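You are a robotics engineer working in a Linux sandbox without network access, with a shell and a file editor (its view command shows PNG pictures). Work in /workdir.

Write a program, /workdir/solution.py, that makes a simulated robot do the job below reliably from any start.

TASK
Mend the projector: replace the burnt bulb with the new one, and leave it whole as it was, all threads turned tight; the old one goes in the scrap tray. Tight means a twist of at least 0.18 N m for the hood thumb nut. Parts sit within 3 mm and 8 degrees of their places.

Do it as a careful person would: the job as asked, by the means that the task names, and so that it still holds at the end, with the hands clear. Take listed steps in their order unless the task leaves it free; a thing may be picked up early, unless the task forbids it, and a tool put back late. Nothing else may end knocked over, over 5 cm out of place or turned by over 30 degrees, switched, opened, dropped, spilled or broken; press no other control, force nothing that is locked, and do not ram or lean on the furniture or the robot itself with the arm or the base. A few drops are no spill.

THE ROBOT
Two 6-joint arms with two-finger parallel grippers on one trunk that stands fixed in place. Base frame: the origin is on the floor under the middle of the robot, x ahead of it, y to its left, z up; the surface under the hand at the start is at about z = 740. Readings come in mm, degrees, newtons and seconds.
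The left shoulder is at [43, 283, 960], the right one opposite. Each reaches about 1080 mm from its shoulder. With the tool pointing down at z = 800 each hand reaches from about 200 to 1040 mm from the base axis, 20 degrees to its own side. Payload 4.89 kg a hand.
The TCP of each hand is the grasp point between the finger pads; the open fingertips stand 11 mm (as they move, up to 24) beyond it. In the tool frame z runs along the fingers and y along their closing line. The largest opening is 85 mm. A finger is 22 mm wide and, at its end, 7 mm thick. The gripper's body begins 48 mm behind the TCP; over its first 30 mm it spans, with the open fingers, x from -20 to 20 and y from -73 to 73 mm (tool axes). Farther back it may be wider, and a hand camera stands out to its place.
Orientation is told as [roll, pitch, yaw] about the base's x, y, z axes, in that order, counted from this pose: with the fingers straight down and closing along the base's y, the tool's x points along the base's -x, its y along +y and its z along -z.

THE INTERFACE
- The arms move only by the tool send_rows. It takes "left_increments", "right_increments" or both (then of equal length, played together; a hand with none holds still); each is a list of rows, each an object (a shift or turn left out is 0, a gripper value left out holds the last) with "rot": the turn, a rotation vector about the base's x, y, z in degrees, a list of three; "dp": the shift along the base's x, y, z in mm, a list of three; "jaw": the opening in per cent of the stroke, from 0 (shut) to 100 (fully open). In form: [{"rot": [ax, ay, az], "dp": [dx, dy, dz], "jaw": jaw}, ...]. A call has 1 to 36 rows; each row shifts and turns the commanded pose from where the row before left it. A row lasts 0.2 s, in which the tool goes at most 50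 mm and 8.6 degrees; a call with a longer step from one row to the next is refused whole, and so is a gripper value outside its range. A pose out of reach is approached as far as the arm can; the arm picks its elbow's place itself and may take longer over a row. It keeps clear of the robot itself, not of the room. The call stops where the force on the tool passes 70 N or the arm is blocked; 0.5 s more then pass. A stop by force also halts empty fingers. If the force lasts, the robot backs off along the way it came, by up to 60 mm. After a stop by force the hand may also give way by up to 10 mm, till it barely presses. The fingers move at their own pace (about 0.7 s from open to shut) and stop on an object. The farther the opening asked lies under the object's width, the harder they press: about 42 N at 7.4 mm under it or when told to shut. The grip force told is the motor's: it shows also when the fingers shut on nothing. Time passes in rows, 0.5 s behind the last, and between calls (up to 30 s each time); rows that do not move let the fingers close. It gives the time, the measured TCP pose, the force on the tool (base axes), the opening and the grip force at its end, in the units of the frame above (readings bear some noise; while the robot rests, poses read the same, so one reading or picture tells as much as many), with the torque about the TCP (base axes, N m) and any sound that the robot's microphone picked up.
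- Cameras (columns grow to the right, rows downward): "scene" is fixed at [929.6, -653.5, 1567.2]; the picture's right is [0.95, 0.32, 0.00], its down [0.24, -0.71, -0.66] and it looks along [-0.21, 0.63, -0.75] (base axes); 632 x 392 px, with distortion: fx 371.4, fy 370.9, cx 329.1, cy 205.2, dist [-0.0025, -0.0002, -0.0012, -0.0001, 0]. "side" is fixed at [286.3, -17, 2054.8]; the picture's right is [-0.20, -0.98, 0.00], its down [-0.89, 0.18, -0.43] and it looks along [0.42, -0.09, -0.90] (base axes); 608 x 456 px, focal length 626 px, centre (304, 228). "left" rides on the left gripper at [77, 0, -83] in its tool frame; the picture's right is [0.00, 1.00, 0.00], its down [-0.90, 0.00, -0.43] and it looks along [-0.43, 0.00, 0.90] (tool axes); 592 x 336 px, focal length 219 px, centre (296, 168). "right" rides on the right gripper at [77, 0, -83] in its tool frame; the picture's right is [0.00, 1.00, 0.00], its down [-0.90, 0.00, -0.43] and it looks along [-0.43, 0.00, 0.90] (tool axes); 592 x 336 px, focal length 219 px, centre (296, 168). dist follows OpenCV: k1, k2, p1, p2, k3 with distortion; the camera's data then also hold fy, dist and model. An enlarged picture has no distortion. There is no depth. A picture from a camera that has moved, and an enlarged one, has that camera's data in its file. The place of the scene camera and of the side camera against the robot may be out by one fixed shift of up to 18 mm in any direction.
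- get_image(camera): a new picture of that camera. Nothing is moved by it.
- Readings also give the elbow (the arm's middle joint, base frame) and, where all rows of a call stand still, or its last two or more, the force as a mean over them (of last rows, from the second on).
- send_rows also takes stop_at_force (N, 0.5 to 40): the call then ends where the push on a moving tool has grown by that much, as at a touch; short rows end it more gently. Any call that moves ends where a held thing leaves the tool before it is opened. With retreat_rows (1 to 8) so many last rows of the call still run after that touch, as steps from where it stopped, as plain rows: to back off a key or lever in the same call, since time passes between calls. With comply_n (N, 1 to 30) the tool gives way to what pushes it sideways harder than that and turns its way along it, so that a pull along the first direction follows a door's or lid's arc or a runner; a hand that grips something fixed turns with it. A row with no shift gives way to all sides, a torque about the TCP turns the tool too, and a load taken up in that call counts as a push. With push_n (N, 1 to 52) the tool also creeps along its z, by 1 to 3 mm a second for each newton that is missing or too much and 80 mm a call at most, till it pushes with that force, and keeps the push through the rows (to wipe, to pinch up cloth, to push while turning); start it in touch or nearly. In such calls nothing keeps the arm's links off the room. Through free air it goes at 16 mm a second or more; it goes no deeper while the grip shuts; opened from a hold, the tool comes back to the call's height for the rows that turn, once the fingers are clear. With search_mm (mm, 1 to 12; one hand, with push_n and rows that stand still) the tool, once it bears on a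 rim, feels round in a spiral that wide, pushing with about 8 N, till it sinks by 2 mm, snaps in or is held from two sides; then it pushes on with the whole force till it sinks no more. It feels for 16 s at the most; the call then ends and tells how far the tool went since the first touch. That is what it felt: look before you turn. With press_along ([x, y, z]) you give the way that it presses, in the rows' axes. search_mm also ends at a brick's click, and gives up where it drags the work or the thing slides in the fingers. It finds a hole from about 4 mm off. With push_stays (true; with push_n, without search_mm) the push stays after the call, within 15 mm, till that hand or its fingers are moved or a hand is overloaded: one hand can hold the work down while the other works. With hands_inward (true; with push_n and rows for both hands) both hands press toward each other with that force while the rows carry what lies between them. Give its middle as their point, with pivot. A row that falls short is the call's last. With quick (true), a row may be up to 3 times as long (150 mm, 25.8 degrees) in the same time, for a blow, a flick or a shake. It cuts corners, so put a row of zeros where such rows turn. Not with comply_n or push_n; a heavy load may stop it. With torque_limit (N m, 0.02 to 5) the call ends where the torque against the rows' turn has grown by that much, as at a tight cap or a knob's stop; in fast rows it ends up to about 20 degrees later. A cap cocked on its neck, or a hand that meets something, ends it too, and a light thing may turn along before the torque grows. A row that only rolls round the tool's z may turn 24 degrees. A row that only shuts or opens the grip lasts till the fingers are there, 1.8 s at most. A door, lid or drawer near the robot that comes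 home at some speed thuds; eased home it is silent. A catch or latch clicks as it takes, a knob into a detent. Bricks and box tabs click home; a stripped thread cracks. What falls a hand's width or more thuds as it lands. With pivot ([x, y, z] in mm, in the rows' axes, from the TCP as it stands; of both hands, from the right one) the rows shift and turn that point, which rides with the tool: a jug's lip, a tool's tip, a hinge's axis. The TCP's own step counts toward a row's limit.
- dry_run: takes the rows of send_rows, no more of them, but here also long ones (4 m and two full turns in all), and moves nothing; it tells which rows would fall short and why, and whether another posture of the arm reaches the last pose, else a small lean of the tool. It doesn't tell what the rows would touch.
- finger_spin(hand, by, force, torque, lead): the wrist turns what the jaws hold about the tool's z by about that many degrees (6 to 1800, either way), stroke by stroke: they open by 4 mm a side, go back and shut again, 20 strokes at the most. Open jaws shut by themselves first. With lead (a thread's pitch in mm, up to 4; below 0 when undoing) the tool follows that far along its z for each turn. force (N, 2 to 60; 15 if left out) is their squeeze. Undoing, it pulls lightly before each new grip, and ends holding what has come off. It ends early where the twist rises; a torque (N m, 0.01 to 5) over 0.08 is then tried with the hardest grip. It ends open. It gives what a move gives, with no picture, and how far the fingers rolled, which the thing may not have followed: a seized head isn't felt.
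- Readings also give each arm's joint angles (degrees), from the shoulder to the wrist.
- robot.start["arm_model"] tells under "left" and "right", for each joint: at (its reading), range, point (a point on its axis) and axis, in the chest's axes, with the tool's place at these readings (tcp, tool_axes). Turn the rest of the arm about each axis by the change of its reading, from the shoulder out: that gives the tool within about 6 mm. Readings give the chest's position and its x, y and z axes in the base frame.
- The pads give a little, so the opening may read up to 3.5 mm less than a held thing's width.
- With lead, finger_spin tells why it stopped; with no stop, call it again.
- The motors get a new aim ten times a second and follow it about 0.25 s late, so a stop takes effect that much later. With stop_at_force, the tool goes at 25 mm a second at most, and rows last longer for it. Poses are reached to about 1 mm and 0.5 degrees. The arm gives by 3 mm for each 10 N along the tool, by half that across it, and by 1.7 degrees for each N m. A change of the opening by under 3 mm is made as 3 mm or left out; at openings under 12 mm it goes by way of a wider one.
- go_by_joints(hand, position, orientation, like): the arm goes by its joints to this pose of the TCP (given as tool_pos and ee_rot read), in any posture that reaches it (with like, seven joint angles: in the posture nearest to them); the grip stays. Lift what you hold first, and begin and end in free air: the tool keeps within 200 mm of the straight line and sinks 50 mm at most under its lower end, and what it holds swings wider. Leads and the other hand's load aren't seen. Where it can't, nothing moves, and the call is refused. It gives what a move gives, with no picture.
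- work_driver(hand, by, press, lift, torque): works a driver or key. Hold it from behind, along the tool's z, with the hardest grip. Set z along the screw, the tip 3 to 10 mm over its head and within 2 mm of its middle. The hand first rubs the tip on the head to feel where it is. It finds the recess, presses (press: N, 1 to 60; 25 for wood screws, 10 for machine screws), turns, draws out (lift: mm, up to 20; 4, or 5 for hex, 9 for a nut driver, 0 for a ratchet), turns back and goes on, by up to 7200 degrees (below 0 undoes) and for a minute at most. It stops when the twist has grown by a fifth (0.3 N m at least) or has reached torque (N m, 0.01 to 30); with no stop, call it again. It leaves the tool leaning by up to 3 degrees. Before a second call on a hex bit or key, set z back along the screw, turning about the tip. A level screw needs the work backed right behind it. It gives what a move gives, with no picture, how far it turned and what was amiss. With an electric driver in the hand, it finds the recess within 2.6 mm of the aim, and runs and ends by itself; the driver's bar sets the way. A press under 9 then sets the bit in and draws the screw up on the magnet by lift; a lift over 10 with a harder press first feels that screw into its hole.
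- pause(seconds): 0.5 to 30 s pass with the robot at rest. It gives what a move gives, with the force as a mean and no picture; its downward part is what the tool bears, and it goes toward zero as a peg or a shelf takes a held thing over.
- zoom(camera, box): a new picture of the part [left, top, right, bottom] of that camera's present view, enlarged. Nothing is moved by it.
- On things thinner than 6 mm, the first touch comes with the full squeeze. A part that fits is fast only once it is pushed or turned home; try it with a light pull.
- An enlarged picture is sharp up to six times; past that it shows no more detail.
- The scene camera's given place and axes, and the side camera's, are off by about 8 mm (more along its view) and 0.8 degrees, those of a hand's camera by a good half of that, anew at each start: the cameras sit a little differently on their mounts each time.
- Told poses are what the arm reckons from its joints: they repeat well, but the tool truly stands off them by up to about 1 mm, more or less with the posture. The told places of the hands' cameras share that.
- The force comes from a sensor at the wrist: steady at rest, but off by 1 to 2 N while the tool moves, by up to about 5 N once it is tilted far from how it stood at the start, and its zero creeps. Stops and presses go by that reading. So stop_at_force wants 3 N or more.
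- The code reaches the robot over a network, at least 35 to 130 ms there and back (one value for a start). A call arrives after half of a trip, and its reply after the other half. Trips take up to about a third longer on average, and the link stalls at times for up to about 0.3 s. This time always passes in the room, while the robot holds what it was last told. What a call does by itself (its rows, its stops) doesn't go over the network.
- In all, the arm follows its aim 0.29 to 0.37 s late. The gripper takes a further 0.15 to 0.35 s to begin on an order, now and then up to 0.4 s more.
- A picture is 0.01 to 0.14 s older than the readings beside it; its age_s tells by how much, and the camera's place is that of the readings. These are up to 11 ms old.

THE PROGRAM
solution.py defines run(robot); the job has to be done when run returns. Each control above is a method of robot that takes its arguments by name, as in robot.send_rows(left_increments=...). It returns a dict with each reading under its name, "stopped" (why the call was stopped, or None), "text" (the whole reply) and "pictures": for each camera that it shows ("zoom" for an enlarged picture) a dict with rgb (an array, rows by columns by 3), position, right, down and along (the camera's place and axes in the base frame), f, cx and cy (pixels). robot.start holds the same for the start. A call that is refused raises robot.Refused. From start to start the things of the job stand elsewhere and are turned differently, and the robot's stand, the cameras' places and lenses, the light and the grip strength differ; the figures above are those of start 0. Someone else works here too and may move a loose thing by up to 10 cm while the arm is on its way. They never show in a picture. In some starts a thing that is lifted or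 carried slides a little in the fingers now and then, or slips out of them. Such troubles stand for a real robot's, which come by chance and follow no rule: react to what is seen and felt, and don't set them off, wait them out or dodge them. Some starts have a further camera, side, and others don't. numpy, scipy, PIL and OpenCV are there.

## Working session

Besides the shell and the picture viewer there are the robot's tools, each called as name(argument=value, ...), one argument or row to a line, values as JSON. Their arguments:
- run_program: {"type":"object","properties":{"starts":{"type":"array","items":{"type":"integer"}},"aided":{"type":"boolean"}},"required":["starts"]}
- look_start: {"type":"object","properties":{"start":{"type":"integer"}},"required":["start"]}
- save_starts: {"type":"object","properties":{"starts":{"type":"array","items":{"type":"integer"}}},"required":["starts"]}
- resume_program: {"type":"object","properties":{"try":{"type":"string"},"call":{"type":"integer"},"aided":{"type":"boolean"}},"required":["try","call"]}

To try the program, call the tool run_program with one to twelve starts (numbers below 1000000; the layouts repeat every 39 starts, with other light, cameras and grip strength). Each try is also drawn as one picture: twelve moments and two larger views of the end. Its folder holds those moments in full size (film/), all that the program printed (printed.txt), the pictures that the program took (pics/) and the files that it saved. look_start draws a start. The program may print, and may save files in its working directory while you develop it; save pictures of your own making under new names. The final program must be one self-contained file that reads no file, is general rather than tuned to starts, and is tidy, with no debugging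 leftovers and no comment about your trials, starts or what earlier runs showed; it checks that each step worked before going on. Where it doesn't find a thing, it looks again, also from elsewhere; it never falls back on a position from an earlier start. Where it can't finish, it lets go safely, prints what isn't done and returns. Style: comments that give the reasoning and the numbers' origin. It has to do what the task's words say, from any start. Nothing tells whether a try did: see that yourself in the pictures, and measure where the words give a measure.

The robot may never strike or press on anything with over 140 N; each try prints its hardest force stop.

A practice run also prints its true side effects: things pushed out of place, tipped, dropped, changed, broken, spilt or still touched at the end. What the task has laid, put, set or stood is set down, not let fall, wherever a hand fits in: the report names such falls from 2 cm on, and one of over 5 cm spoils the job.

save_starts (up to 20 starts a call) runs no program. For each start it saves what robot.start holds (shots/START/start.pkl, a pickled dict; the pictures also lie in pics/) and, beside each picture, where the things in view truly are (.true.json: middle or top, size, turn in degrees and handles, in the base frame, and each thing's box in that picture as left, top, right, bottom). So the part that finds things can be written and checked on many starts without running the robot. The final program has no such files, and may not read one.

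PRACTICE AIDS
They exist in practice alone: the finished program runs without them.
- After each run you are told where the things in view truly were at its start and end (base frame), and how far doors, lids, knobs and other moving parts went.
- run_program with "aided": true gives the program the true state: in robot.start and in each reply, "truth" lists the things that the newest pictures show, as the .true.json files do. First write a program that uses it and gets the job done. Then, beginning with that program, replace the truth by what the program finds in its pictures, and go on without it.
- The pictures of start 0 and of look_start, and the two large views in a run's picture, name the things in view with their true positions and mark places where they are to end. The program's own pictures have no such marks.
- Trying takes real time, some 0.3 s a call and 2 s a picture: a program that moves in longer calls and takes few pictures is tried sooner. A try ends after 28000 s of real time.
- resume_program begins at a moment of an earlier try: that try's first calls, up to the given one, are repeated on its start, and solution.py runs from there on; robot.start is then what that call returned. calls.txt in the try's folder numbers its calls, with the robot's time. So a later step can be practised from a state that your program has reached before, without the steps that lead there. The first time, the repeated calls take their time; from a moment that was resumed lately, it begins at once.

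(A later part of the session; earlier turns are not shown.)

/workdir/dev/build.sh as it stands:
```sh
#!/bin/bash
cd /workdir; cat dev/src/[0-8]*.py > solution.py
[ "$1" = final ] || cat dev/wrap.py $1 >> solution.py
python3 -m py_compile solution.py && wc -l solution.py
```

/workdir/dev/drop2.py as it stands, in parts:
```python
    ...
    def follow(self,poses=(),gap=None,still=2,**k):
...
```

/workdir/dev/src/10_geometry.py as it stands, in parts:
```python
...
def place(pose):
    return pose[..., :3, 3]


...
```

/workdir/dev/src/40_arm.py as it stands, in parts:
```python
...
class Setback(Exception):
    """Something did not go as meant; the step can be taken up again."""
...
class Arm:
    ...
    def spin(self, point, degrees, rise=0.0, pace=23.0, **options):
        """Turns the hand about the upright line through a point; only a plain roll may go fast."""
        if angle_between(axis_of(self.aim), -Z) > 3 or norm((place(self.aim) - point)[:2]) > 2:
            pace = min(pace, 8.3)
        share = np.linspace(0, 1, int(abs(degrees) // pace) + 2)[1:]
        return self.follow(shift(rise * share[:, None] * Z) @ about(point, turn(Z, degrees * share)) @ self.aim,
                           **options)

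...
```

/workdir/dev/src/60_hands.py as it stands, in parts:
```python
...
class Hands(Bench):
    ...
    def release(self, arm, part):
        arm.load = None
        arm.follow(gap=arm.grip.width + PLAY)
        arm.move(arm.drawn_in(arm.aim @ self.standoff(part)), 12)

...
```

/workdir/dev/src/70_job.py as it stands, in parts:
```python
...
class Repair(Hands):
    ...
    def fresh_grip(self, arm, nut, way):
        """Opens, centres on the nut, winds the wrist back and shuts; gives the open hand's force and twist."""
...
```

run_program(
  starts=[78,79,80,82,83,84,86,87,90,92,94,96],
  aided=true,
)

```text
start 78: the program ran to its end; ended at 1751 s after 485 calls; force stops 1, the hardest at 93 N; side effects: none; picture: runs/017_start78/film.png
truly, at the start (base frame, mm): lamp hood middle [830.0, 52.0, 830.0], turned -90.0 degrees; new bulb middle [671.0, -256.0, 752.0], turned -125.0 degrees; hood thumb nut middle [854.0, 106.0, 876.0], turned -90.0 degrees; hood thumb nut middle [806.0, -2.0, 876.0], turned -90.0 degrees; scrap tray top [950.0, -316.0, 744.0], turned -68.0 degrees
truly, at the end (base frame, mm): lamp chimney middle [828.0, 53.0, 812.0], turned -94.0 degrees; lamp hood middle [815.0, 86.0, 838.0], turned -107.0 degrees; new bulb middle [671.0, -256.0, 752.0], turned -125.0 degrees; hood thumb nut middle [810.0, 230.0, 749.0], turned -117.0 degrees; hood thumb nut middle [670.0, -1.0, 749.0], turned -130.0 degrees; burnt bulb middle [830.0, 52.0, 807.0], turned -79.0 degrees; scrap tray top [950.0, -316.0, 744.0], turned -68.0 degrees
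357:DROP hood [808.  69. 950.] | 364:!the hood slipped out of the fingers. | 1045:!the chimney is not where it was. | 1052:!the left arm met something. | 1224:!the left arm met something. | 1232:!the left arm met something. | 1236:!the burnt bulb is not where it was. | 1383:!the burnt bulb is not where it was. | 1604:!the burnt bulb is not where it was. | 1743:!the burnt bulb is not where it was. | 1751:Not done, not in its final place: burnt bulb, new bulb, chimney, hood, thumb nut, thumb nut.

start 79: the program ran to its end; ended at 1422 s after 667 calls; force stops 0; side effects: none; picture: runs/017_start79/film.png
truly, at the start (base frame, mm): lamp hood middle [880.0, 202.0, 830.0], turned -90.0 degrees; new bulb middle [752.0, 101.0, 752.0], turned 153.0 degrees; hood thumb nut middle [904.0, 256.0, 876.0], turned -90.0 degrees; hood thumb nut middle [856.0, 148.0, 876.0], turned -90.0 degrees; scrap tray top [907.0, -106.0, 744.0], turned -83.0 degrees
truly, at the end (base frame, mm): lamp hood middle [880.0, 202.0, 830.0], turned -90.0 degrees; new bulb middle [880.0, 202.0, 806.0], turned -89.0 degrees; hood thumb nut middle [856.0, 148.0, 876.0], turned 14.0 degrees; hood thumb nut middle [904.0, 256.0, 876.0], turned 135.0 degrees; burnt bulb middle [907.0, -107.0, 757.0], turned -83.0 degrees; scrap tray top [907.0, -106.0, 744.0], turned -83.0 degrees
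339:DROP hood [708. 395. 952.] | 346:!the hood slipped out of the fingers. | 666:DROP chimney [881. 202. 888.] | 673:!the chimney slipped out of the fingers. | 692:!the new bulb does not sit right. | 917:DROP thumb nut [814. 175. 900.] | 924:!the thumb nut slipped out of the fingers. | 1087:T 0.30 N m. | 1106:!the thumb nut is not where it was. | 1208:!the thumb nut is not where it was. | 1386:T 0.32 N m. | 1422:OK

start 80: the program ran to its end; ended at 1329 s after 630 calls; force stops 0; side effects: none; picture: runs/017_start80/film.png
truly, at the start (base frame, mm): lamp hood middle [830.0, 152.0, 830.0], turned -90.0 degrees; new bulb middle [670.0, 15.0, 752.0], turned 66.0 degrees; hood thumb nut middle [854.0, 206.0, 876.0], turned -90.0 degrees; hood thumb nut middle [806.0, 98.0, 876.0], turned -90.0 degrees; scrap tray top [858.0, -272.0, 744.0], turned -61.0 degrees
truly, at the end (base frame, mm): lamp chimney middle [830.0, 151.0, 812.0], turned -90.0 degrees; lamp hood middle [830.0, 151.0, 830.0], turned -90.0 degrees; new bulb middle [830.0, 152.0, 806.0], turned -46.0 degrees; hood thumb nut middle [854.0, 206.0, 876.0], turned 69.0 degrees; hood thumb nut middle [806.0, 98.0, 876.0], turned 16.0 degrees; burnt bulb middle [861.0, -273.0, 756.0], turned -91.0 degrees; scrap tray top [858.0, -272.0, 744.0], turned -61.0 degrees
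179:DROP thumb nut [830. 330. 848.] | 185:!the thumb nut slipped out of the fingers. | 296:DROP thumb nut [806.  97. 896.] | 302:!the thumb nut slipped out of the fingers. | 350:DROP thumb nut [731. 109. 909.] | 357:!the thumb nut slipped out of the fingers. | 394:DROP hood [704. 265. 951.] | 401:!the hood slipped out of the fingers. | 1114:T 0.29 N m. | 1296:T 0.28 N m. | 1329:OK

start 82: the program ran to its end; ended at 1859 s after 631 calls; force stops 0; side effects: none; picture: runs/017_start82/film.png
truly, at the start (base frame, mm): lamp hood middle [880.0, 202.0, 830.0], turned -90.0 degrees; new bulb middle [710.0, -35.0, 752.0], turned -171.0 degrees; hood thumb nut middle [904.0, 256.0, 876.0], turned -90.0 degrees; hood thumb nut middle [856.0, 148.0, 876.0], turned -90.0 degrees; scrap tray top [913.0, -178.0, 744.0], turned 10.0 degrees; scrap tray middle [913.0, -178.0, 754.0], turned 10.0 degrees
truly, at the end (base frame, mm): lamp hood middle [879.0, 202.0, 830.0], turned -90.0 degrees; new bulb middle [879.0, 202.0, 806.0], turned -48.0 degrees; hood thumb nut middle [903.0, 256.0, 876.0], turned -107.0 degrees; hood thumb nut middle [856.0, 148.0, 876.0], turned 17.0 degrees; burnt bulb middle [912.0, -177.0, 756.0], turned -170.0 degrees; scrap tray top [913.0, -178.0, 744.0], turned 10.0 degrees
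333:!the hood slipped out of the fingers. | 407:DROP hood [864. 220. 951.] | 414:!the hood slipped out of the fingers. | 1160:DROP burnt bulb [698. 117. 880.] | 1166:!the burnt bulb slipped out of the fingers. | 1307:DROP new bulb [789.  92. 950.] | 1314:!the new bulb slipped out of the fingers. | 1613:T 0.28 N m. | 1647:DROP thumb nut [905. 256. 900.] | 1654:!the thumb nut slipped out of the fingers. | 1824:T 0.35 N m. | 1859:OK

start 83: the program ran to its end; ended at 1657 s after 746 calls; force stops 0; side effects: none; picture: runs/017_start83/film.png
truly, at the start (base frame, mm): lamp hood middle [830.0, 102.0, 830.0], turned -90.0 degrees; new bulb middle [693.0, 38.0, 752.0], turned -135.0 degrees; hood thumb nut middle [854.0, 156.0, 876.0], turned -90.0 degrees; hood thumb nut middle [806.0, 48.0, 876.0], turned -90.0 degrees; scrap tray top [836.0, -230.0, 744.0], turned -118.0 degrees; scrap tray middle [836.0, -230.0, 754.0], turned -118.0 degrees
truly, at the end (base frame, mm): lamp chimney middle [829.0, 101.0, 812.0], turned -89.0 degrees; lamp hood middle [829.0, 102.0, 830.0], turned -89.0 degrees; new bulb middle [828.0, 102.0, 806.0], turned 3.0 degrees; hood thumb nut middle [851.0, 156.0, 876.0], turned -77.0 degrees; hood thumb nut middle [805.0, 47.0, 876.0], turned 28.0 degrees; burnt bulb middle [835.0, -228.0, 756.0], turned -86.0 degrees; scrap tray top [836.0, -230.0, 744.0], turned -118.0 degrees
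370:!a thumb nut does not come off. | 392:!the thumb nut is caught. | 407:!the thumb nut is not between the fingers. | 636:DROP thumb nut [671. 151. 795.] | 643:!the thumb nut slipped out of the fingers. | 678:DROP hood [771. 165. 949.] | 685:!the hood slipped out of the fingers. | 908:DROP burnt bulb [ 697. -117.  805.] | 915:!the burnt bulb slipped out of the fingers. | 1023:DROP new bulb [679.  30. 789.] | 1029:!the new bulb slipped out of the fingers. | 1246:!the hood slipped out of the fingers. | 1478:T 0.29 N m. | 1618:T 0.28 N m. | 1657:OK

start 84: the program ran to its end; ended at 1271 s after 624 calls; force stops 0; side effects: none; picture: runs/017_start84/film.png
truly, at the start (base frame, mm): lamp hood middle [780.0, 252.0, 830.0], turned -90.0 degrees; new bulb middle [712.0, -53.0, 752.0], turned -95.0 degrees; hood thumb nut middle [804.0, 306.0, 876.0], turned -90.0 degrees; hood thumb nut middle [756.0, 198.0, 876.0], turned -90.0 degrees; scrap tray top [846.0, -167.0, 744.0], turned -56.0 degrees; projector body middle [780.0, 190.0, 809.0], turned -90.0 degrees
truly, at the end (base frame, mm): lamp hood middle [781.0, 252.0, 830.0], turned -90.0 degrees; new bulb middle [780.0, 252.0, 806.0], turned 91.0 degrees; hood thumb nut middle [804.0, 306.0, 876.0], turned 21.0 degrees; hood thumb nut middle [756.0, 198.0, 876.0], turned 111.0 degrees; burnt bulb middle [843.0, -169.0, 757.0], turned -162.0 degrees; scrap tray top [846.0, -167.0, 744.0], turned -56.0 degrees
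325:DROP hood [675. 347. 947.] | 331:!the hood slipped out of the fingers. | 444:DROP burnt bulb [699. 231. 851.] | 450:!the burnt bulb slipped out of the fingers. | 532:DROP new bulb [697. -53. 793.] | 538:!the new bulb slipped out of the fingers. | 632:DROP new bulb [671. -60. 872.] | 638:!the new bulb slipped out of the fingers. | 866:!the thumb nut slipped out of the fingers. | 1099:T 0.37 N m. | 1238:T 0.30 N m. | 1271:OK

start 86: the program ran to its end; ended at 1081 s after 531 calls; force stops 0; side effects: none; picture: runs/017_start86/film.png
truly, at the start (base frame, mm): lamp hood middle [780.0, 202.0, 830.0], turned -90.0 degrees; new bulb middle [673.0, -143.0, 752.0], turned 28.0 degrees; hood thumb nut middle [804.0, 256.0, 876.0], turned -90.0 degrees; hood thumb nut middle [756.0, 148.0, 876.0], turned -90.0 degrees; scrap tray top [896.0, -181.0, 744.0], turned -61.0 degrees; projector body middle [780.0, 140.0, 809.0], turned -90.0 degrees
truly, at the end (base frame, mm): lamp hood middle [781.0, 202.0, 830.0], turned -90.0 degrees; new bulb middle [780.0, 202.0, 806.0], turned -120.0 degrees; hood thumb nut middle [804.0, 256.0, 876.0], turned 18.0 degrees; hood thumb nut middle [756.0, 148.0, 876.0], turned -10.0 degrees; burnt bulb middle [896.0, -184.0, 756.0], turned -120.0 degrees; scrap tray top [896.0, -181.0, 744.0], turned -61.0 degrees
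345:DROP hood [590. 372. 949.] | 351:!the hood slipped out of the fingers. | 607:DROP new bulb [780. 202. 808.] | 737:!the thumb nut is not where it was. | 905:T 0.31 N m. | 1047:T 0.31 N m. | 1081:OK

start 87: the program ran to its end; ended at 1316 s after 584 calls; force stops 0; side effects: none; picture: runs/017_start87/film.png
truly, at the start (base frame, mm): lamp hood middle [880.0, 152.0, 830.0], turned -90.0 degrees; new bulb middle [910.0, -94.0, 752.0], turned -162.0 degrees; hood thumb nut middle [904.0, 206.0, 876.0], turned -90.0 degrees; hood thumb nut middle [856.0, 98.0, 876.0], turned -90.0 degrees; scrap tray top [877.0, -252.0, 744.0], turned -84.0 degrees; scrap tray middle [877.0, -252.0, 754.0], turned -84.0 degrees
truly, at the end (base frame, mm): lamp hood middle [880.0, 152.0, 830.0], turned 90.0 degrees; new bulb middle [880.0, 152.0, 806.0], turned 43.0 degrees; hood thumb nut middle [904.0, 206.0, 876.0], turned 16.0 degrees; hood thumb nut middle [856.0, 98.0, 876.0], turned 10.0 degrees; burnt bulb middle [877.0, -251.0, 757.0], turned -84.0 degrees; scrap tray top [877.0, -252.0, 744.0], turned -84.0 degrees
362:DROP hood [822. 217. 949.] | 370:!the hood slipped out of the fingers. | 1086:T 0.30 N m. | 1229:T 0.31 N m. | 1254:!the burnt bulb is not where it was. | 1316:OK

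start 90: the program ran to its end; ended at 598 s after 296 calls; force stops 0; side effects: pj burnt was dropped, not set down; picture: runs/017_start90/film.png
truly, at the start (base frame, mm): lamp hood middle [730.0, 152.0, 830.0], turned -90.0 degrees; new bulb middle [584.0, 148.0, 752.0], turned -158.0 degrees; hood thumb nut middle [754.0, 206.0, 876.0], turned -90.0 degrees; hood thumb nut middle [706.0, 98.0, 876.0], turned -90.0 degrees; scrap tray top [798.0, -194.0, 744.0], turned -24.0 degrees; projector body middle [730.0, 90.0, 809.0], turned -90.0 degrees
truly, at the end (base frame, mm): lamp chimney middle [660.0, 429.0, 780.0], turned -89.0 degrees; lamp hood middle [513.0, 258.0, 787.0], turned -83.0 degrees; new bulb middle [630.0, 86.0, 753.0], turned 126.0 degrees; hood thumb nut middle [750.0, 330.0, 749.0], turned -122.0 degrees; hood thumb nut middle [580.0, 30.0, 749.0], turned -136.0 degrees; burnt bulb middle [539.0, 138.0, 753.0], turned -179.0 degrees; scrap tray top [798.0, -194.0, 744.0], turned -24.0 degrees
339:DROP hood [625. 246. 950.] | 346:!the hood slipped out of the fingers. | 463:DROP burnt bulb [540.  95. 851.] | 470:!the burnt bulb slipped out of the fingers. | 520:!the hood is not between the fingers. | 538:!the hood is not between the fingers. | 547:!the hood is not between the fingers. | 556:!the hood is not between the fingers. | 565:!the hood is not between the fingers. | 574:!the hood is not between the fingers. | 582:!the hood is not between the fingers. | 591:!the hood is not between the fingers. | 598:Not done, not in its final place: burnt bulb, new bulb, chimney, hood, thumb nut, thumb nut.

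start 92: the program ran to its end; ended at 1504 s after 730 calls; force stops 0; side effects: none; picture: runs/017_start92/film.png
truly, at the start (base frame, mm): lamp hood middle [730.0, 102.0, 830.0], turned -90.0 degrees; new bulb middle [570.0, 82.0, 752.0], turned -94.0 degrees; hood thumb nut middle [754.0, 156.0, 876.0], turned -90.0 degrees; hood thumb nut middle [706.0, 48.0, 876.0], turned -90.0 degrees; scrap tray top [843.0, -238.0, 744.0], turned -97.0 degrees; projector body middle [730.0, 40.0, 809.0], turned -90.0 degrees; scrap tray middle [843.0, -238.0, 754.0], turned -97.0 degrees
truly, at the end (base frame, mm): lamp hood middle [730.0, 102.0, 830.0], turned -90.0 degrees; new bulb middle [729.0, 102.0, 806.0], turned 38.0 degrees; hood thumb nut middle [753.0, 156.0, 876.0], turned 14.0 degrees; hood thumb nut middle [706.0, 48.0, 876.0], turned 38.0 degrees; burnt bulb middle [837.0, -237.0, 756.0], turned -127.0 degrees; scrap tray top [843.0, -238.0, 744.0], turned -97.0 degrees
341:DROP hood [605. 215. 950.] | 348:!the hood slipped out of the fingers. | 585:DROP new bulb [456. -24. 788.] | 592:!the new bulb slipped out of the fingers. | 725:DROP chimney [694. 373. 942.] | 732:!the chimney slipped out of the fingers. | 905:DROP chimney [731. 102. 872.] | 912:!the chimney slipped out of the fingers. | 931:!the new bulb does not sit right. | 1154:!the thumb nut is not where it was. | 1328:T 0.28 N m. | 1472:T 0.30 N m. | 1504:OK

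start 94: the program ran to its end; ended at 1345 s after 624 calls; force stops 0; side effects: none; picture: runs/017_start94/film.png
truly, at the start (base frame, mm): lamp hood middle [780.0, 252.0, 830.0], turned -90.0 degrees; new bulb middle [643.0, 69.0, 752.0], turned 178.0 degrees; hood thumb nut middle [804.0, 306.0, 876.0], turned -90.0 degrees; hood thumb nut middle [756.0, 198.0, 876.0], turned -90.0 degrees; scrap tray top [890.0, -167.0, 744.0], turned -68.0 degrees; projector body middle [780.0, 190.0, 809.0], turned -90.0 degrees
truly, at the end (base frame, mm): lamp hood middle [780.0, 252.0, 830.0], turned -90.0 degrees; new bulb middle [780.0, 252.0, 806.0], turned 0.0 degrees; hood thumb nut middle [804.0, 306.0, 876.0], turned -8.0 degrees; hood thumb nut middle [756.0, 198.0, 876.0], turned -55.0 degrees; burnt bulb middle [892.0, -169.0, 757.0], turned -128.0 degrees; scrap tray top [890.0, -167.0, 744.0], turned -68.0 degrees
324:DROP hood [676. 346. 950.] | 331:!the hood slipped out of the fingers. | 399:DROP chimney [780. 252. 835.] | 406:!the chimney slipped out of the fingers. | 780:!the hood is not where it was. | 936:DROP thumb nut [756. 198. 899.] | 943:!the thumb nut slipped out of the fingers. | 1114:T 0.31 N m. | 1140:DROP thumb nut [801. 430. 764.] | 1147:!the thumb nut slipped out of the fingers. | 1311:T 0.28 N m. | 1345:OK

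start 96: the program ran to its end; ended at 1608 s after 501 calls; force stops 0; side effects: none; picture: runs/017_start96/film.png
truly, at the start (base frame, mm): lamp hood middle [780.0, 152.0, 830.0], turned -90.0 degrees; new bulb middle [639.0, 20.0, 752.0], turned 157.0 degrees; hood thumb nut middle [804.0, 206.0, 876.0], turned -90.0 degrees; hood thumb nut middle [756.0, 98.0, 876.0], turned -90.0 degrees; scrap tray top [870.0, -246.0, 744.0], turned 81.0 degrees; scrap tray middle [870.0, -246.0, 754.0], turned 81.0 degrees; projector body middle [780.0, 90.0, 809.0], turned -90.0 degrees
truly, at the end (base frame, mm): lamp chimney middle [781.0, 152.0, 812.0], turned -90.0 degrees; lamp hood middle [652.0, 217.0, 796.0], turned -83.0 degrees; new bulb middle [780.0, 152.0, 806.0], turned -14.0 degrees; hood thumb nut middle [800.0, 330.0, 749.0], turned -119.0 degrees; hood thumb nut middle [623.0, 128.0, 749.0], turned -141.0 degrees; burnt bulb middle [871.0, -245.0, 757.0], turned 96.0 degrees; scrap tray top [870.0, -246.0, 744.0], turned 81.0 degrees
325:DROP hood [696. 227. 950.] | 331:!the hood slipped out of the fingers. | 448:DROP burnt bulb [617. 109. 866.] | 455:!the burnt bulb slipped out of the fingers. | 497:DROP burnt bulb [718. -76. 805.] | 504:!the burnt bulb slipped out of the fingers. | 742:!the hood is not where it was. | 962:!the hood is not where it was. | 1159:!the hood is not where it was. | 1242:!the hood is not where it was. | 1326:!the hood is not where it was. | 1554:!the hood is not between the fingers. | 1566:!the hood is not between the fingers. | 1583:!the hood is not between the fingers. | 1602:!the hood is not between the fingers. | 1608:Not done, not in its final place: hood, thumb nut, thumb nut.
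```

```bash
cd /workdir && dev/lg 017_start83 60 135 a | cut -c1-150 | head -42; echo ...; dev/lg 017_start83 135 410 a | grep -v " l 1[0-9] \| l 3 .*g 2" | cut -c1-150 | head -60
```

```text
 60 . 42 r 4 [389.5 -559.5 1149.6] [0. 0.1 0.] F [0.1 -0.3 0.] Tz -0.01 g 85.0 
 64 . 43 r 12 [680.1 -269.2 1150.] [0.1 -13.9 20.7] F [-0.3 0.5 0.4] Tz -0.01 g 85.0 
 64 locate 45 [20. 20. 0. 0. 0. 5.1] -> [1.9 1.6 0. 0. 0. 0.6] e0.61 c0.97
 64 < inspect projector True [829.4 101.6 740.] tilt0 b0
 64 < spot projector None [829.4 101.6 740.] tilt0 b0 cpu3.4
 64 > seek new bulb
 64 locate 49 [8. 8. 0. 0. 0. 13.6] -> [0.5 0.1 0. 0. 0. -0.4] e0.86 c0.96
 64 < inspect new bulb True [724.5 28.7 752.5] tilt90 b166 err [-1.5 -1. 0.5] truetilt 90
 64 < spot new bulb None [724.5 28.7 752.5] tilt90 b166 err [-1.5 -1. 0.5] truetilt 90 cpu9.0
 64 > vantage left [829.4 101.6 890.5] 70 []
 79 . 50 r 12 [389.6 -559.3 1150.3] [0. -0.2 -0.1] F [-0.2 0.1 0.2] Tz -0.01 g 85.0 
 81 . 51 r 4 [390. -559.6 1069.9] [-0.1 -0.1 -0.1] F [0. -0.1 0.8] Tz 0.01 g 85.0 
 83 . 52 l 7 [792.8 116.5 1149.2] [0.1 0. -30.1] F [0.4 0.3 -0.2] Tz 0.0 g 85.0 
 85 . 53 l 7 [829.7 101.4 960.3] [0.1 0. -30.1] F [0.3 0.2 0.] Tz -0.03 g 85.0 
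 85 locate 54 [15. 15. 16. 0. 0. 8.] -> [0.4 0.6 -0.7 0. 0. -0.1] e0.88 c1.00
 85 < inspect hood True [829.2 100.9 772.3] tilt0 b-0 err [-0.8 -1.1 -0.2] truetilt 0 cpu1.6
 85 > gauge
 85 > vantage left [829.4 101.6 886.3] 70 []
 88 . 55 l 3 [829.6 101.3 956.4] [0.1 -0.1 -30.1] F [0.3 0.7 -0.2] Tz 0.01 g 85.0 
 88 locate 56 [15. 15. 0. 0. 0. 3.8] -> [0.5 0.7 0. 0. 0. -0.2] e0.88 c1.00
 88 < inspect projector True [829.1 100.8 739.3] tilt0 b-0 err [-0.9 -1.2 -0.7] truetilt 0 cpu1.2
 88 locate 57 [5. 5. 0. 0. 0. 0.] -> [0.2 -0.2 0. 0. 0. 0.] e0.94 c0.86
 88 locate 58 [5. 5. 0. 0. 0. 0.] -> [0.1 0.4 0. 0. 0. 0.] e0.97 c0.68
 88 > set_aside thumb nut
 88 <plan thumb nut left grip0 -> [820. 280. 739.3] tilt0 b20
 88 > take left thumb nut grip0w26
 91 . 59 l 4 [853.5 155.1 956.7] [-0.1 0.1 -14.9] F [-0.4 -0.4 -0.4] Tz -0.02 g 85.0 
 92 . 60 l 3 [853.4 155. 944.8] [-0.1 0.1 -15.] F [0.1 0.2 0.] Tz -0.02 g 85.0 
 95 . 61 l 3 [853.3 155. 944.9] [-0.1 0.1 -15.] F [0.2 0.5 0.1] Tz -0.01 g 36.0 
 95 locate 62 [15. 15. 0. 0. 0. 0.] -> [0.2 -0.3 0. 0. 0. 0.] e0.93 c0.70
 95 < inspect thumb nut True [853.5 155.1 866.3] tilt0 b0 err [-0.5 -0.9 -0.7] truetilt 0
 96 . 63 l 1 [853.3 155. 944.8] [-0.1 0.1 -15.] F [0.2 0.5 0.] Tz -0.01 g 36.0 
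 99 . 64 l 13 {'stop_at_force': 5} [853.4 154.9 893.6] [-0.1 0.1 -15.] F [0.1 0.1 0.2] Tz 0.02 g 36.0 
 99 locate 65 [4. 4. 0. 0. 0. 0.] -> [0. 0.5 0. 0. 0. 0.] e0.99 c0.87
 99 < inspect thumb nut True [854. 154.9 866.3] tilt0 b0 err [0. -1.1 -0.7] truetilt 0
 99 > unscrew left thumb nut
 101 . 66 l 2 [854.3 155.4 893.5] [-0.1 0.1 -15.] F [-0.1 0. -0.1] Tz 0.0 g 36.0 
 103 . 67 l 9 [853.8 155. 893.1] [-0.2 -0.1 -172.8] F [0.4 0.2 -0.1] Tz 0.0 g 36.0 
 105 . 68 l 3 [853.8 155.1 893.2] [-0.1 -0.1 -172.7] F [-0.3 1. 0.6] Tz 0.07 g 25.5 
 109 . 69 l 15 [852.5 153.8 893.6] [0. -0.2 152.5] F [-3.4 -3.5 -1.5] Tz -0.34 g 25.2 
 111 . 70 l 2 [854.4 154.7 894.7] [0.1 -0.2 153.2] F [-0.3 0.4 -0.1] Tz -0.02 g 36.0 
 115 . 71 l 17 [854.4 155.1 895.] [0.2 -0.1 -172.7] F [-0.2 0. -0.6] Tz 0.0 g 36.0 
...
 145 . 82 l 2 [854.3 155.7 898.2] [-0.2 0.2 153.3] F [-0.4 -0.1 -0.2] Tz -0.01 g 35.3 
 158 . 87 l 1 [853.2 153.9 899.1] [0. 0.1 153.5] F [-4.3 -3.9 0.6] Tz -0.11 g 25.2 
 160 . 88 l 2 [854.6 155.9 899.2] [0. 0.1 153.1] F [-0.4 0.4 0.1] Tz 0.0 g 35.3 
 171 . 93 l 1 [853.4 154. 899.9] [0.1 0. 153.4] F [-3.9 -4.1 -0.3] Tz -0.01 g 25.2 
 173 . 94 l 2 [855. 156.9 899.1] [0.1 0. 153.1] F [-0.3 0.1 -0.7] Tz 0.0 g 35.3 
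 185 . 99 l 1 [853.2 154. 900.5] [0.1 -0.2 153.5] F [-3.7 -3.9 -0.8] Tz 0.08 g 25.5 
 187 . 100 l 2 [854.2 155.9 900.7] [-0.3 0.1 153.2] F [-0.1 0. -0.4] Tz 0.01 g 35.7 
 199 . 105 l 1 [853.1 154.1 899.8] [0.1 0. 153.2] F [-2.5 -4.2 -0.3] Tz 0.01 g 25.5 
 201 . 106 l 2 [854.8 156.4 900.2] [0.1 0.1 153.3] F [0.2 -0.4 -0.1] Tz -0.01 g 35.7 
 213 . 111 l 1 [853.6 153.8 900.] [0. -0.2 153.4] F [-3.1 -3.9 -0.3] Tz 0.04 g 25.5 
 215 . 112 l 2 [855.1 156.8 900.9] [-0.4 0.1 153.] F [-0.4 0.4 0.] Tz 0.01 g 35.7 
 227 . 117 l 1 [852.9 154.2 900.1] [0.1 -0.1 153.5] F [-6.2 -4.7 0.1] Tz -0.06 g 25.5 
 229 . 118 l 2 [854. 156. 900.1] [-0.3 0.2 153.1] F [0.1 0.1 -0.3] Tz -0.02 g 35.7 
 240 . 123 l 1 [852.6 154.4 900.1] [0.1 0.1 153.3] F [-1.8 -3.9 0.1] Tz 0.02 g 25.5 
 242 . 124 l 2 [854.4 155.8 900.3] [0.1 0.1 153.3] F [-0.1 -0.3 0.1] Tz -0.01 g 35.7 
 254 . 129 l 1 [853.2 154. 900.1] [0.1 0. 153.5] F [-4.2 -4.2 0.5] Tz -0.08 g 25.9 
 256 . 130 l 2 [854.5 155.9 900.3] [-0.3 0.3 153.1] F [-0.7 0.5 0.] Tz -0.01 g 35.7 
 268 . 135 l 1 [853.4 154. 900.3] [0. 0. 153.4] F [-4. -4.1 0.7] Tz -0.07 g 25.9 
 270 . 136 l 2 [854.8 155.8 900.3] [0. 0. 153.] F [-0.3 0.2 0.1] Tz 0.01 g 36.0 
 282 . 141 l 1 [853.2 154.1 900.3] [0.1 -0.1 153.] F [-2.6 -4.1 0.] Tz -0.03 g 25.9 
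 284 . 142 l 2 [854.7 155.9 900.4] [0.1 -0.1 153.1] F [0.1 0.4 -0.2] Tz 0.01 g 36.0 
 297 . 147 l 1 [853.1 154. 900.3] [0. -0.1 153.3] F [-3. -2.7 0.2] Tz 0.01 g 25.9 
 299 . 148 l 2 [854.2 155.9 900.2] [-0.3 0.1 153.3] F [-0.3 0.3 -0.4] Tz -0.03 g 36.0 
 311 . 153 l 1 [853.2 154.2 900.3] [0.1 0. 153.2] F [-5. -4.3 -0.5] Tz -0.03 g 25.9 
 313 . 154 l 2 [854.5 156.1 900.3] [0.1 0. 153.3] F [-0.1 -0.2 -0.1] Tz -0.01 g 36.0 
 325 . 159 l 1 [853.6 154. 900.5] [0.2 0.1 153.4] F [-3.6 -3.3 0.9] Tz -0.01 g 25.9 
 327 . 160 l 2 [854.4 155.9 900.6] [-0.3 0. 153.] F [-0.4 0.1 0.] Tz -0.01 g 36.0 
 339 . 165 l 1 [853.1 154.1 900.4] [0. -0.1 153.2] F [-3. -3.4 -0.2] Tz -0.05 g 25.9 
 341 . 166 l 2 [854.4 156. 900.2] [0. -0.1 153.3] F [0.2 0.2 0.2] Tz 0.02 g 36.0 
 353 . 171 l 1 [853.7 153.9 900.4] [0. 0. 153.1] F [-2.9 -3.6 -0.4] Tz -0.14 g 25.5 
 355 . 172 l 2 [854.9 156.1 900.6] [0. 0. 153.2] F [-0.1 0.3 -0.3] Tz -0.01 g 35.7 
 367 . 177 l 1 [853.3 153.9 900.4] [0. 0.2 153.1] F [-2.8 -4.1 0.] Tz -0.13 g 25.5 
 368 . 178 l 3 [854.6 156. 900.2] [0. 0.2 153.1] F [-0.5 -0.1 -0.2] Tz 0.0 g 35.7 
 370 . 179 l 7 [854.5 155.8 952.3] [0. 0.2 153.1] F [-0.1 0.2 0.] Tz -0.02 g 35.7 
## 370 Setback: a thumb nut does not come off.
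 370 > set_aside thumb nut
 370 <plan thumb nut left grip0 -> [820. 280. 739.3] tilt0 b-25
 370 > take left thumb nut grip0w26
 376 . 181 l 3 [854.5 155.8 952.4] [-0.2 0.2 30.1] F [0.1 0.2 0.1] Tz -0.01 g 35.7 
 376 locate 182 [15. 15. 0. 0. 0. 0.] -> [3.9 1.1 0. 0. 0. 0.] e0.69 c0.67
 376 < inspect thumb nut True [850.3 153.2 873.3] tilt0 b0 err [-2.7 -1.8 6.3] truetilt 0
 378 . 183 l 1 [850.1 154. 951.7] [-0.2 -0.3 30.1] F [-0.1 0.3 -0.3] Tz 0.0 g 35.7 
 381 locate 185 [4. 4. 0. 0. 0. 0.] -> [1.2 -0.3 0. 0. 0. 0.] e0.73 c0.87
 381 < inspect thumb nut True [849.1 153.1 873.3] tilt0 b0 err [-3.9 -1.9 6.3] truetilt 0
 386 . 187 l 7 {'stop_at_force': 15} [849.7 154.1 900.4] [-0.2 0.1 29.9] F [-3.6 1.6 0.5] Tz -0.06 g 25.2 row 4 (left hand): FORCE
 388 . 188 l 9 {'stop_at_force': 20} [849.8 154.1 900.2] [-0.1 0.1 29.8] F [-4.8 -0.5 0.1] Tz -0.09 g 25.2 row 6 (left hand): FORCE
 390 . 189 l 3 [849.8 154.1 900.2] [-0.1 0.1 29.9] F [0.2 0.2 0.5] Tz 0.0 g 35.3 
 392 . 190 l 7 [850.6 154.5 951.2] [-0.1 0. 29.9] F [0. 0.1 0.1] Tz 0.0 g 35.3 
## 392 Setback: the thumb nut is caught.
 392 > set_aside thumb nut
 392 <plan thumb nut left grip0 -> [820. 280. 739.3] tilt0 b50
 392 > take left thumb nut grip0w26
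 397 . 192 l 3 [848.3 152.8 951.] [-0.2 -0.1 -44.9] F [0.1 -0.1 -0.6] Tz 0.0 g 35.3 
 397 locate 193 [15. 15. 0. 0. 0. 0.] -> [1.7 2.6 0. 0. 0. 0.] e0.61 c0.67
 397 locate 193 [15. 15. 0. 0. 0. 0.] -> [3.5 0.8 0. 0. 0. 0.] e0.58 c0.78
 397 < inspect thumb nut True [849.2 156.4 873.3] tilt0 b-0 err [-2.7 0.4 6.3] truetilt 0 cpu1.4
 399 . 194 l 1 [850. 156.3 951.2] [-0.2 -0.1 -44.9] F [0. 0.1 -0.1] Tz -0.02 g 35.3 
 402 locate 196 [4. 4. 0. 0. 0. 0.] -> [-0.8 0.8 0. 0. 0. 0.] e0.58 c0.89
 402 locate 196 [4. 4. 0. 0. 0. 0.] -> [1.8 -2.1 0. 0. 0. 0.] e0.67 c0.86
 402 locate 196 [4. 4. 8. 12. 12. 0.] -> [2. -2. -6.3 0. -0.6 0.] e0.99 c0.87
```

```bash
cd /workdir && dev/lg 017_start83 100 640 a | grep " l 1[45] \|unscrew\|inspect thumb\|l 3 .*g 2" | cut -c1-130 | awk 'NR<14 || NR>52' | head -75; for d in runs/01[5-7]_start*; do echo -n "${d#runs/}: "; grep -A5 "> unscrew" $d/log.txt | grep " l 1[2-6] .* g 2" | sed 's/.*Tz \([-0-9.]*\) g \([0-9.]*\).*/\1/' | tr '\n' ' '; done
```

```text
 105 . 68 l 3 [853.8 155.1 893.2] [-0.1 -0.1 -172.7] F [-0.3 1. 0.6] Tz 0.07 g 25.5 
 109 . 69 l 15 [852.5 153.8 893.6] [0. -0.2 152.5] F [-3.4 -3.5 -1.5] Tz -0.34 g 25.2 
 117 . 72 l 3 [854.4 155. 895.] [0.2 -0.1 -172.8] F [-1. 0.4 0.4] Tz -0.03 g 25.5 
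 120 . 73 l 15 [853.6 153.6 894.3] [0.2 -0.1 152.7] F [-2.7 -1.7 -0.6] Tz -0.32 g 25.2 
 128 . 76 l 3 [854.3 154.7 896.5] [0. 0.2 -173.] F [1. -1.8 -0.6] Tz -0.1 g 25.5 
 132 . 77 l 15 [852.8 154.3 897.7] [0.1 0. 152.6] F [-4.4 -2.2 -0.1] Tz -0.19 g 25.2 
 139 . 80 l 3 [854.3 154.8 897.2] [0.1 0. -173.1] F [0.1 -2.4 0.6] Tz -0.04 g 25.2 
 143 . 81 l 15 [853.6 154. 898.1] [0.2 0. 153.1] F [-2.8 -3.8 -0.3] Tz -0.17 g 25.2 
 152 . 84 l 3 [854.4 154.9 898.2] [0.1 0.2 -172.9] F [2.8 -2.1 -0.1] Tz -0.07 g 25.2 
 155 . 85 l 15 [853.2 153.9 899.1] [0. 0. 153.2] F [-3.4 -3.7 0.] Tz -0.15 g 25.2 
 157 . 86 l 3 [853.2 153.9 899.1] [0. 0. 153.4] F [-2.3 -4.2 -4.4] Tz -0.11 g 25.2 
 166 . 90 l 3 [854.6 154.6 899.1] [-0.1 -0.1 -172.7] F [-0.9 -3.5 -0.2] Tz -0.04 g 25.2 
 169 . 91 l 15 [853.5 153.9 899.9] [0.2 -0.1 153.2] F [-4.7 -3.7 -0.2] Tz -0.07 g 25.5 
 352 . 170 l 3 [853.7 153.9 900.4] [-0.1 0. 153.] F [-2.4 -5. -5.4] Tz -0.22 g 25.5 
 361 . 174 l 3 [854.8 155. 900.7] [0. 0.1 -172.8] F [2.4 -4.3 -0.2] Tz -0.1 g 25.9 
 364 . 175 l 15 [853.4 153.9 900.4] [0.1 0.1 152.3] F [-1.9 -2.9 -0.1] Tz -0.36 g 25.5 
 366 . 176 l 3 [853.4 153.9 900.4] [0.1 0.1 153.1] F [-2. -3.9 -5.3] Tz -0.15 g 25.5 
 376 < inspect thumb nut True [850.3 153.2 873.3] tilt0 b0 err [-2.7 -1.8 6.3] truetilt 0
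 381 < inspect thumb nut True [849.1 153.1 873.3] tilt0 b0 err [-3.9 -1.9 6.3] truetilt 0
 384 . 186 l 3 [850.7 153.6 900.2] [-0.2 -0.2 30.] F [-0.6 0. 0.8] Tz -0.06 g 25.2 
 397 < inspect thumb nut True [849.2 156.4 873.3] tilt0 b-0 err [-2.7 0.4 6.3] truetilt 0 cpu1.4
 402 < inspect thumb nut True [851.7 154.9 867.1] tilt0 b-0 err [-0.4 -1.1 0.1] truetilt 0 cpu3.1
 412 < inspect thumb nut True [851.4 155.1 867.1] tilt0 b-0 err [-0.7 -1. 0.1] truetilt 0
 417 < inspect thumb nut True [851.5 154.9 867.1] tilt0 b-0 err [-0.6 -1.1 0.1] truetilt 0
 417 > unscrew left thumb nut
 422 . 207 l 3 [851.5 154.8 893.8] [0. -0.1 -173.2] F [-0.7 0.4 1.] Tz 0.0 g 25.5 
 426 . 208 l 15 [851.3 154.9 894.4] [0.2 -0.1 152.] F [-0.9 0.6 -2.7] Tz -0.46 g 25.2 
 434 . 211 l 3 [851.3 154.7 895.9] [0. 0. -173.3] F [-1.1 2.3 0.9] Tz -0.03 g 25.5 
 437 . 212 l 15 [851.1 155. 896.7] [0.2 0. 152.8] F [-0.5 -0.5 -3.] Tz -0.02 g 25.2 
 444 . 215 l 3 [851.8 154.9 896.8] [0. 0.1 -173.2] F [0.1 0.4 0.4] Tz -0.02 g 25.5 
 448 . 216 l 15 [851.8 154.7 897.4] [0. 0.1 152.6] F [-0.1 0.5 -2.9] Tz -0.05 g 25.5 
 456 . 219 l 3 [851.8 154.8 897.2] [-0.2 -0.1 -172.9] F [-0.1 0. -0.4] Tz -0.02 g 25.9 
 460 . 220 l 15 [851.5 154.7 898.2] [-0.2 -0.1 152.8] F [0.7 0.2 -0.6] Tz -0.05 g 25.9 
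 467 . 223 l 3 [851.7 154.8 899.2] [0. 0.1 -173.1] F [0.5 1.6 0.2] Tz 0.0 g 25.9 
 471 . 224 l 15 [851.4 154.8 900.1] [0. 0.2 152.7] F [0.8 0.5 -0.1] Tz 0.0 g 25.9 
 472 . 225 l 3 [851.4 154.8 900.1] [0. 0.1 152.7] F [-0.1 0.2 -8.1] Tz 0.02 g 25.9 
 481 . 229 l 3 [851.5 154.8 899.6] [0. -0.1 -173.2] F [-0.1 0.1 -0.1] Tz -0.02 g 25.9 
 485 . 230 l 15 [851.4 154.8 900.4] [0. -0.1 152.8] F [0. 0.4 -2.5] Tz -0.02 g 25.9 
 486 . 231 l 3 [851.4 154.8 900.4] [0. -0.1 152.9] F [-0.7 0.3 -8.5] Tz 0.01 g 25.9 
 496 . 235 l 3 [852. 154.9 900.4] [0. -0.2 -173.] F [0.1 0.4 -0.1] Tz 0.03 g 25.5 
 500 . 236 l 15 [851.9 154.4 901.3] [-0.1 0. 152.8] F [2.6 -2.6 -2.4] Tz -0.04 g 25.5 
 501 . 237 l 3 [851.8 154.4 901.3] [-0.2 0.1 152.9] F [2.6 -3.3 -6.3] Tz -0.05 g 25.5 
 510 . 241 l 3 [851.2 154.9 901.1] [0.1 0. -173.2] F [0.4 -0.1 0.] Tz 0.01 g 25.5 
 514 . 242 l 15 [851.2 155.1 902.] [0.1 0.1 153.1] F [0.4 0.4 2.7] Tz -0.01 g 25.5 
 515 . 243 l 3 [851.4 154.9 903.8] [0.2 0.1 152.9] F [0. 0.2 -1.] Tz 0.0 g 25.5 
 526 . 249 l 3 [821.2 279.8 788.] [-0.1 0.1 4.5] F [-0.1 0.1 -0.1] Tz 0.0 g 25.5 
 534 < inspect thumb nut True [820.5 279. 739.3] tilt0 b20 err [-0.5 -1. -0.7] truetilt 0
 539 < inspect thumb nut True [804.5 46.5 866.3] tilt0 b0 err [-0.5 -0.5 -0.7] truetilt 0
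 544 < inspect thumb nut True [805. 46.2 866.3] tilt0 b0 err [0. -0.8 -0.7] truetilt 0
 544 > unscrew left thumb nut
 550 . 264 l 3 [805.2 46.4 892.8] [-0.1 0. 179.2] F [0.6 0.1 0.4] Tz -0.01 g 25.9 
 554 . 265 l 15 [804.9 46. 893.8] [-0.1 0.1 145.1] F [-1. 0. -1.6] Tz -0.03 g 25.9 
 561 . 268 l 3 [804.8 46.4 895.] [-0.1 -0.2 179.2] F [-0.1 1.2 0.5] Tz -0.03 g 25.9 
 565 . 269 l 15 [804.7 46.3 896.] [0.1 0. 145.2] F [-0.8 0.1 -2.9] Tz -0.03 g 25.9 
 572 . 272 l 3 [804.8 46.5 896.3] [-0.1 0. 179.1] F [-0.3 0.5 0.3] Tz -0.02 g 25.5 
 576 . 273 l 15 [804.8 46.2 897.] [0.2 0.1 145.1] F [-0.5 0.1 -0.2] Tz -0.03 g 25.5 
 583 . 276 l 3 [804.7 46.4 897.] [-0.1 0.1 179.2] F [-0.1 0.3 0.4] Tz 0.03 g 25.5 
 587 . 277 l 15 [804.5 46.1 898.1] [0.1 -0.1 145.] F [-0.1 -0.6 -2.3] Tz -0.05 g 25.2 
 595 . 280 l 3 [804.8 46.2 898.2] [-0.2 0.1 179.2] F [0. 1.6 -0.1] Tz 0.0 g 25.2 
 599 . 281 l 15 [804.8 46.3 899.] [0.2 0.1 145.1] F [-2.8 -0.4 -2.] Tz -0.06 g 25.2 
 600 . 282 l 3 [804.8 46.3 899.] [0.2 0. 144.9] F [-0.5 0.1 -8.4] Tz 0.0 g 25.2 
 608 . 286 l 3 [805.1 46.5 898.8] [-0.1 -0.2 179.2] F [-0.2 1. 0.2] Tz -0.01 g 25.5 
 612 . 287 l 15 [805. 46.1 899.5] [0.1 -0.2 145.2] F [-3.4 -0.8 -0.7] Tz -0.03 g 25.5 
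 614 . 288 l 3 [805. 46. 899.5] [0.2 -0.2 145.2] F [-0.6 0. -8.] Tz 0.02 g 25.5 
 622 . 292 l 3 [804.9 46.4 899.7] [-0.2 0. 179.1] F [-0.3 1.8 0.2] Tz 0.0 g 25.5 
 626 . 293 l 15 [805.1 46.4 900.4] [-0.3 0. 145.] F [-0.4 -0.4 -0.8] Tz -0.02 g 25.5 
 627 . 294 l 3 [805.2 46.2 903.7] [-0.4 0. 144.9] F [0.3 0.3 -0.8] Tz -0.03 g 25.5 
015_start0: 0.01 -0.03 015_start10: -0.01 -0.03 015_start11: -0.03 -0.02 015_start12: -0.04 0.01 015_start13: 0.0 -0.03 015_start14: 0.02 0.01 015_start15: -0.02 -0.01 015_start17: 0.0 0.01 015_start5: -0.01 -0.02 015_start6: -0.02 -0.02 015_start7: -0.03 -0.05 015_start8: -0.02 -0.02 016_start40: -0.04 -0.03 016_start41: -0.03 -0.03 016_start42: -0.02 0.03 016_start43: -0.05 -0.02 016_start44: -0.02 -0.03 016_start45: -0.01 -0.01 016_start47: -0.02 -0.02 016_start48: -0.05 -0.04 016_start51: -0.02 -0.03 016_start55: -0.04 0.02 016_start57: 0.0 -0.01 016_start58: -0.04 0.01 017_start78: 0.02 -0.01 017_start79: -0.01 -0.01 017_start80: -0.02 -0.02 -0.31 017_start82: -0.01 -0.02 -0.23 017_start83: -0.34 -0.46 -0.03 017_start84: -0.03 -0.03 017_start86: 0.02 -0.03 017_start87: -0.01 -0.03 017_start90: -0.01 -0.02 017_start92: 0.0 -0.03 017_start94: -0.03 -0.03 -0.41 017_start96: 0.02 -0.03 
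```

```bash
cd /workdir && for s in 80 82 94; do t=$(grep "> unscrew" runs/017_start$s/log.txt | tail -1 | awk '{print $1}'); dev/lg 017_start$s $t $((t+40)) a | grep -v locate | head -12 | cut -c1-140; echo; done
cat > tmp/h1.py <<'EOF'
def hook(S,L):
    rd=Arm.read
    def read(self,r): rd(self,r); self.ff=r.get(self.name+'_finger_force')
    Arm.read=read
    st={'n':0}
    def unscrew(self,arm,nut):
        _,z=self.fresh_grip(arm,nut,1); out=[]
        for i in range(10):
            arm.spin(place(nut.pose),1.0 if i<7 else 3); out.append(int(round(-100*(arm.torque[2]-z))))
        print('ff',arm.ff,'undo',*out)
        arm.follow(gap=0); print('ff0',arm.ff,arm.gap)
        self.release(arm,nut); st['n']+=1
        if st['n']==2: self.done=True
        self.parts[-2:]=self.parts[-2:][::-1]
        raise Setback('x')
    Repair.unscrew=unscrew
    import builtins
    globals()['print']=lambda *a: builtins.print(' '.join(map(str,a))) if 'Not done' not in str(a[0]) and 'Setback: x' not in str(a[0]) else None
EOF
dev/build.sh tmp/h1.py
```

```text
 333 . 161 l 13 {'stop_at_force': 5} [805.8 96.8 902.] [0.1 0.1 30.] F [0.3 0.3 0.5] Tz 0.0 g 35.2 
 333 < inspect thumb nut True [805.3 97. 875.5] tilt0 b-0 err [-0.7 -1. 2.5] truetilt 0
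 333 > unscrew left thumb nut
 335 . 163 l 2 [805.7 96.8 902.] [0.1 0.1 30.] F [0.2 0.4 0.6] Tz 0.0 g 35.2 
 338 . 164 l 11 [805.8 97. 902.2] [-0.3 0.1 -175.9] F [0.3 0.2 0.3] Tz 0.0 g 35.2 
 340 . 165 l 3 [805.8 97.3 902.3] [-0.3 0.1 -175.9] F [0.1 1.8 0.3] Tz 0.01 g 26.0 
 343 . 166 l 15 [805.9 97.9 900.7] [-0.2 0. 149.2] F [1.8 2.8 0.2] Tz -0.31 g 26.0 
 345 . 167 l 3 [805.5 97.1 903.6] [-0.3 0. 149.8] F [-0.1 1.3 -0.4] Tz -0.01 g 26.0 
 347 . 168 l 7 {'stop_at_force': 15} [805.4 97. 926.1] [-0.2 0. 149.8] F [-0.2 0.5 -0.6] Tz 0.01 g 26.0 
 347 < measure_hold thumb nut None [805.8 96.8 899.4] tilt0 b120 err [-0.2 -0.2 1.4] truetilt 0
 347 > set_down left [670. 120. 740.4] tilt0 b-41
 350 . 170 l 11 [731. 109.2 926.5] [0. -0.1 61.4] F [0.5 0.2 -0.1] Tz 0.0 g 26.0 

 1688 . 566 l 13 {'stop_at_force': 5} [902.9 257.2 902.4] [-0.2 -0.1 -59.2] F [0.3 -0.1 0.4] Tz 0.03 g 35.6 
 1688 < inspect thumb nut True [903.1 257.7 875.9] tilt0 b1 err [-0.9 1.7 2.9] truetilt 0
 1688 > unscrew left thumb nut
 1690 . 568 l 2 [902.9 257. 902.5] [0.4 0.4 -59.2] F [0.4 0. 0.4] Tz 0.04 g 35.6 
 1692 . 569 l 7 [903.1 258.5 902.9] [0.3 0.3 -165.4] F [0.3 -0.5 0.5] Tz 0.01 g 35.6 
 1694 . 570 l 3 [903.7 256.1 903.5] [0.5 0.4 -165.6] F [4. -4.3 0.2] Tz 0.0 g 25.6 
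 1698 . 571 l 15 [902.7 256.5 901.6] [0.3 0.2 160.] F [0.4 -3.5 0.3] Tz -0.23 g 25.2 
 1699 . 572 l 3 [902.9 257.3 904.4] [0.5 0.2 160.5] F [-0.9 -2.8 -0.6] Tz 0.03 g 25.2 
 1701 . 573 l 7 {'stop_at_force': 15} [903.1 257.6 927.] [0.3 0.2 160.2] F [0.2 -0.3 -0.6] Tz 0.0 g 25.2 
 1701 < measure_hold thumb nut None [904.6 257. 899.] tilt0 b-140 err [0.6 0. 1.] truetilt 0
 1707 . 575 l 22 [904.8 255.6 927.1] [0.3 0. 0.7] F [0. -0.4 0.2] Tz 0.03 g 25.2 
 1708 . 576 l 3 [904.9 255.5 918.7] [0.3 0.1 0.7] F [0.6 -0.4 -0.2] Tz 0.04 g 25.2 

 978 . 458 l 13 {'stop_at_force': 5} [754.7 197.3 901.5] [-0.1 0. 29.8] F [-0.2 1.3 0.7] Tz 0.0 g 35.5 
 978 < inspect thumb nut True [755. 197.2 874.7] tilt0 b-0 err [-1. -0.8 1.7] truetilt 0
 978 > unscrew left thumb nut
 979 . 460 l 2 [754.7 197.3 901.5] [-0.1 0. 29.8] F [-0.2 1.3 0.6] Tz 0.01 g 35.5 
 982 . 461 l 11 [754.9 197.1 901.6] [0.1 -0.2 -172.4] F [0.4 0.7 1.1] Tz -0.01 g 35.5 
 984 . 462 l 3 [754.9 197.7 901.8] [0. -0.2 -172.3] F [0.1 2.9 1.7] Tz -0.01 g 25.6 
 988 . 463 l 15 [756. 198. 899.8] [-0.1 -0.1 153.2] F [3.2 1.7 0.3] Tz -0.41 g 25.3 
 990 . 464 l 3 [755.7 197.8 903.1] [-0.2 0. 153.8] F [3.7 1.5 0.] Tz -0.02 g 25.3 
 992 . 465 l 7 {'stop_at_force': 15} [755.5 197.4 925.3] [-0.1 -0.1 153.7] F [0.7 1. -0.4] Tz -0.02 g 25.3 
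 992 < measure_hold thumb nut None [755.2 197.6 898.3] tilt0 b124 err [0.2 0.6 0.3] truetilt 0
 997 . 467 l 21 [755.1 198.9 925.2] [-0.2 -0.1 -0.2] F [0.8 0.7 0.1] Tz -0.01 g 25.3 
 998 . 468 l 3 [755.1 198.8 916.7] [-0.2 -0.1 -0.6] F [-0.2 1. 0.9] Tz 0.0 g 25.3 

1798 solution.py
```

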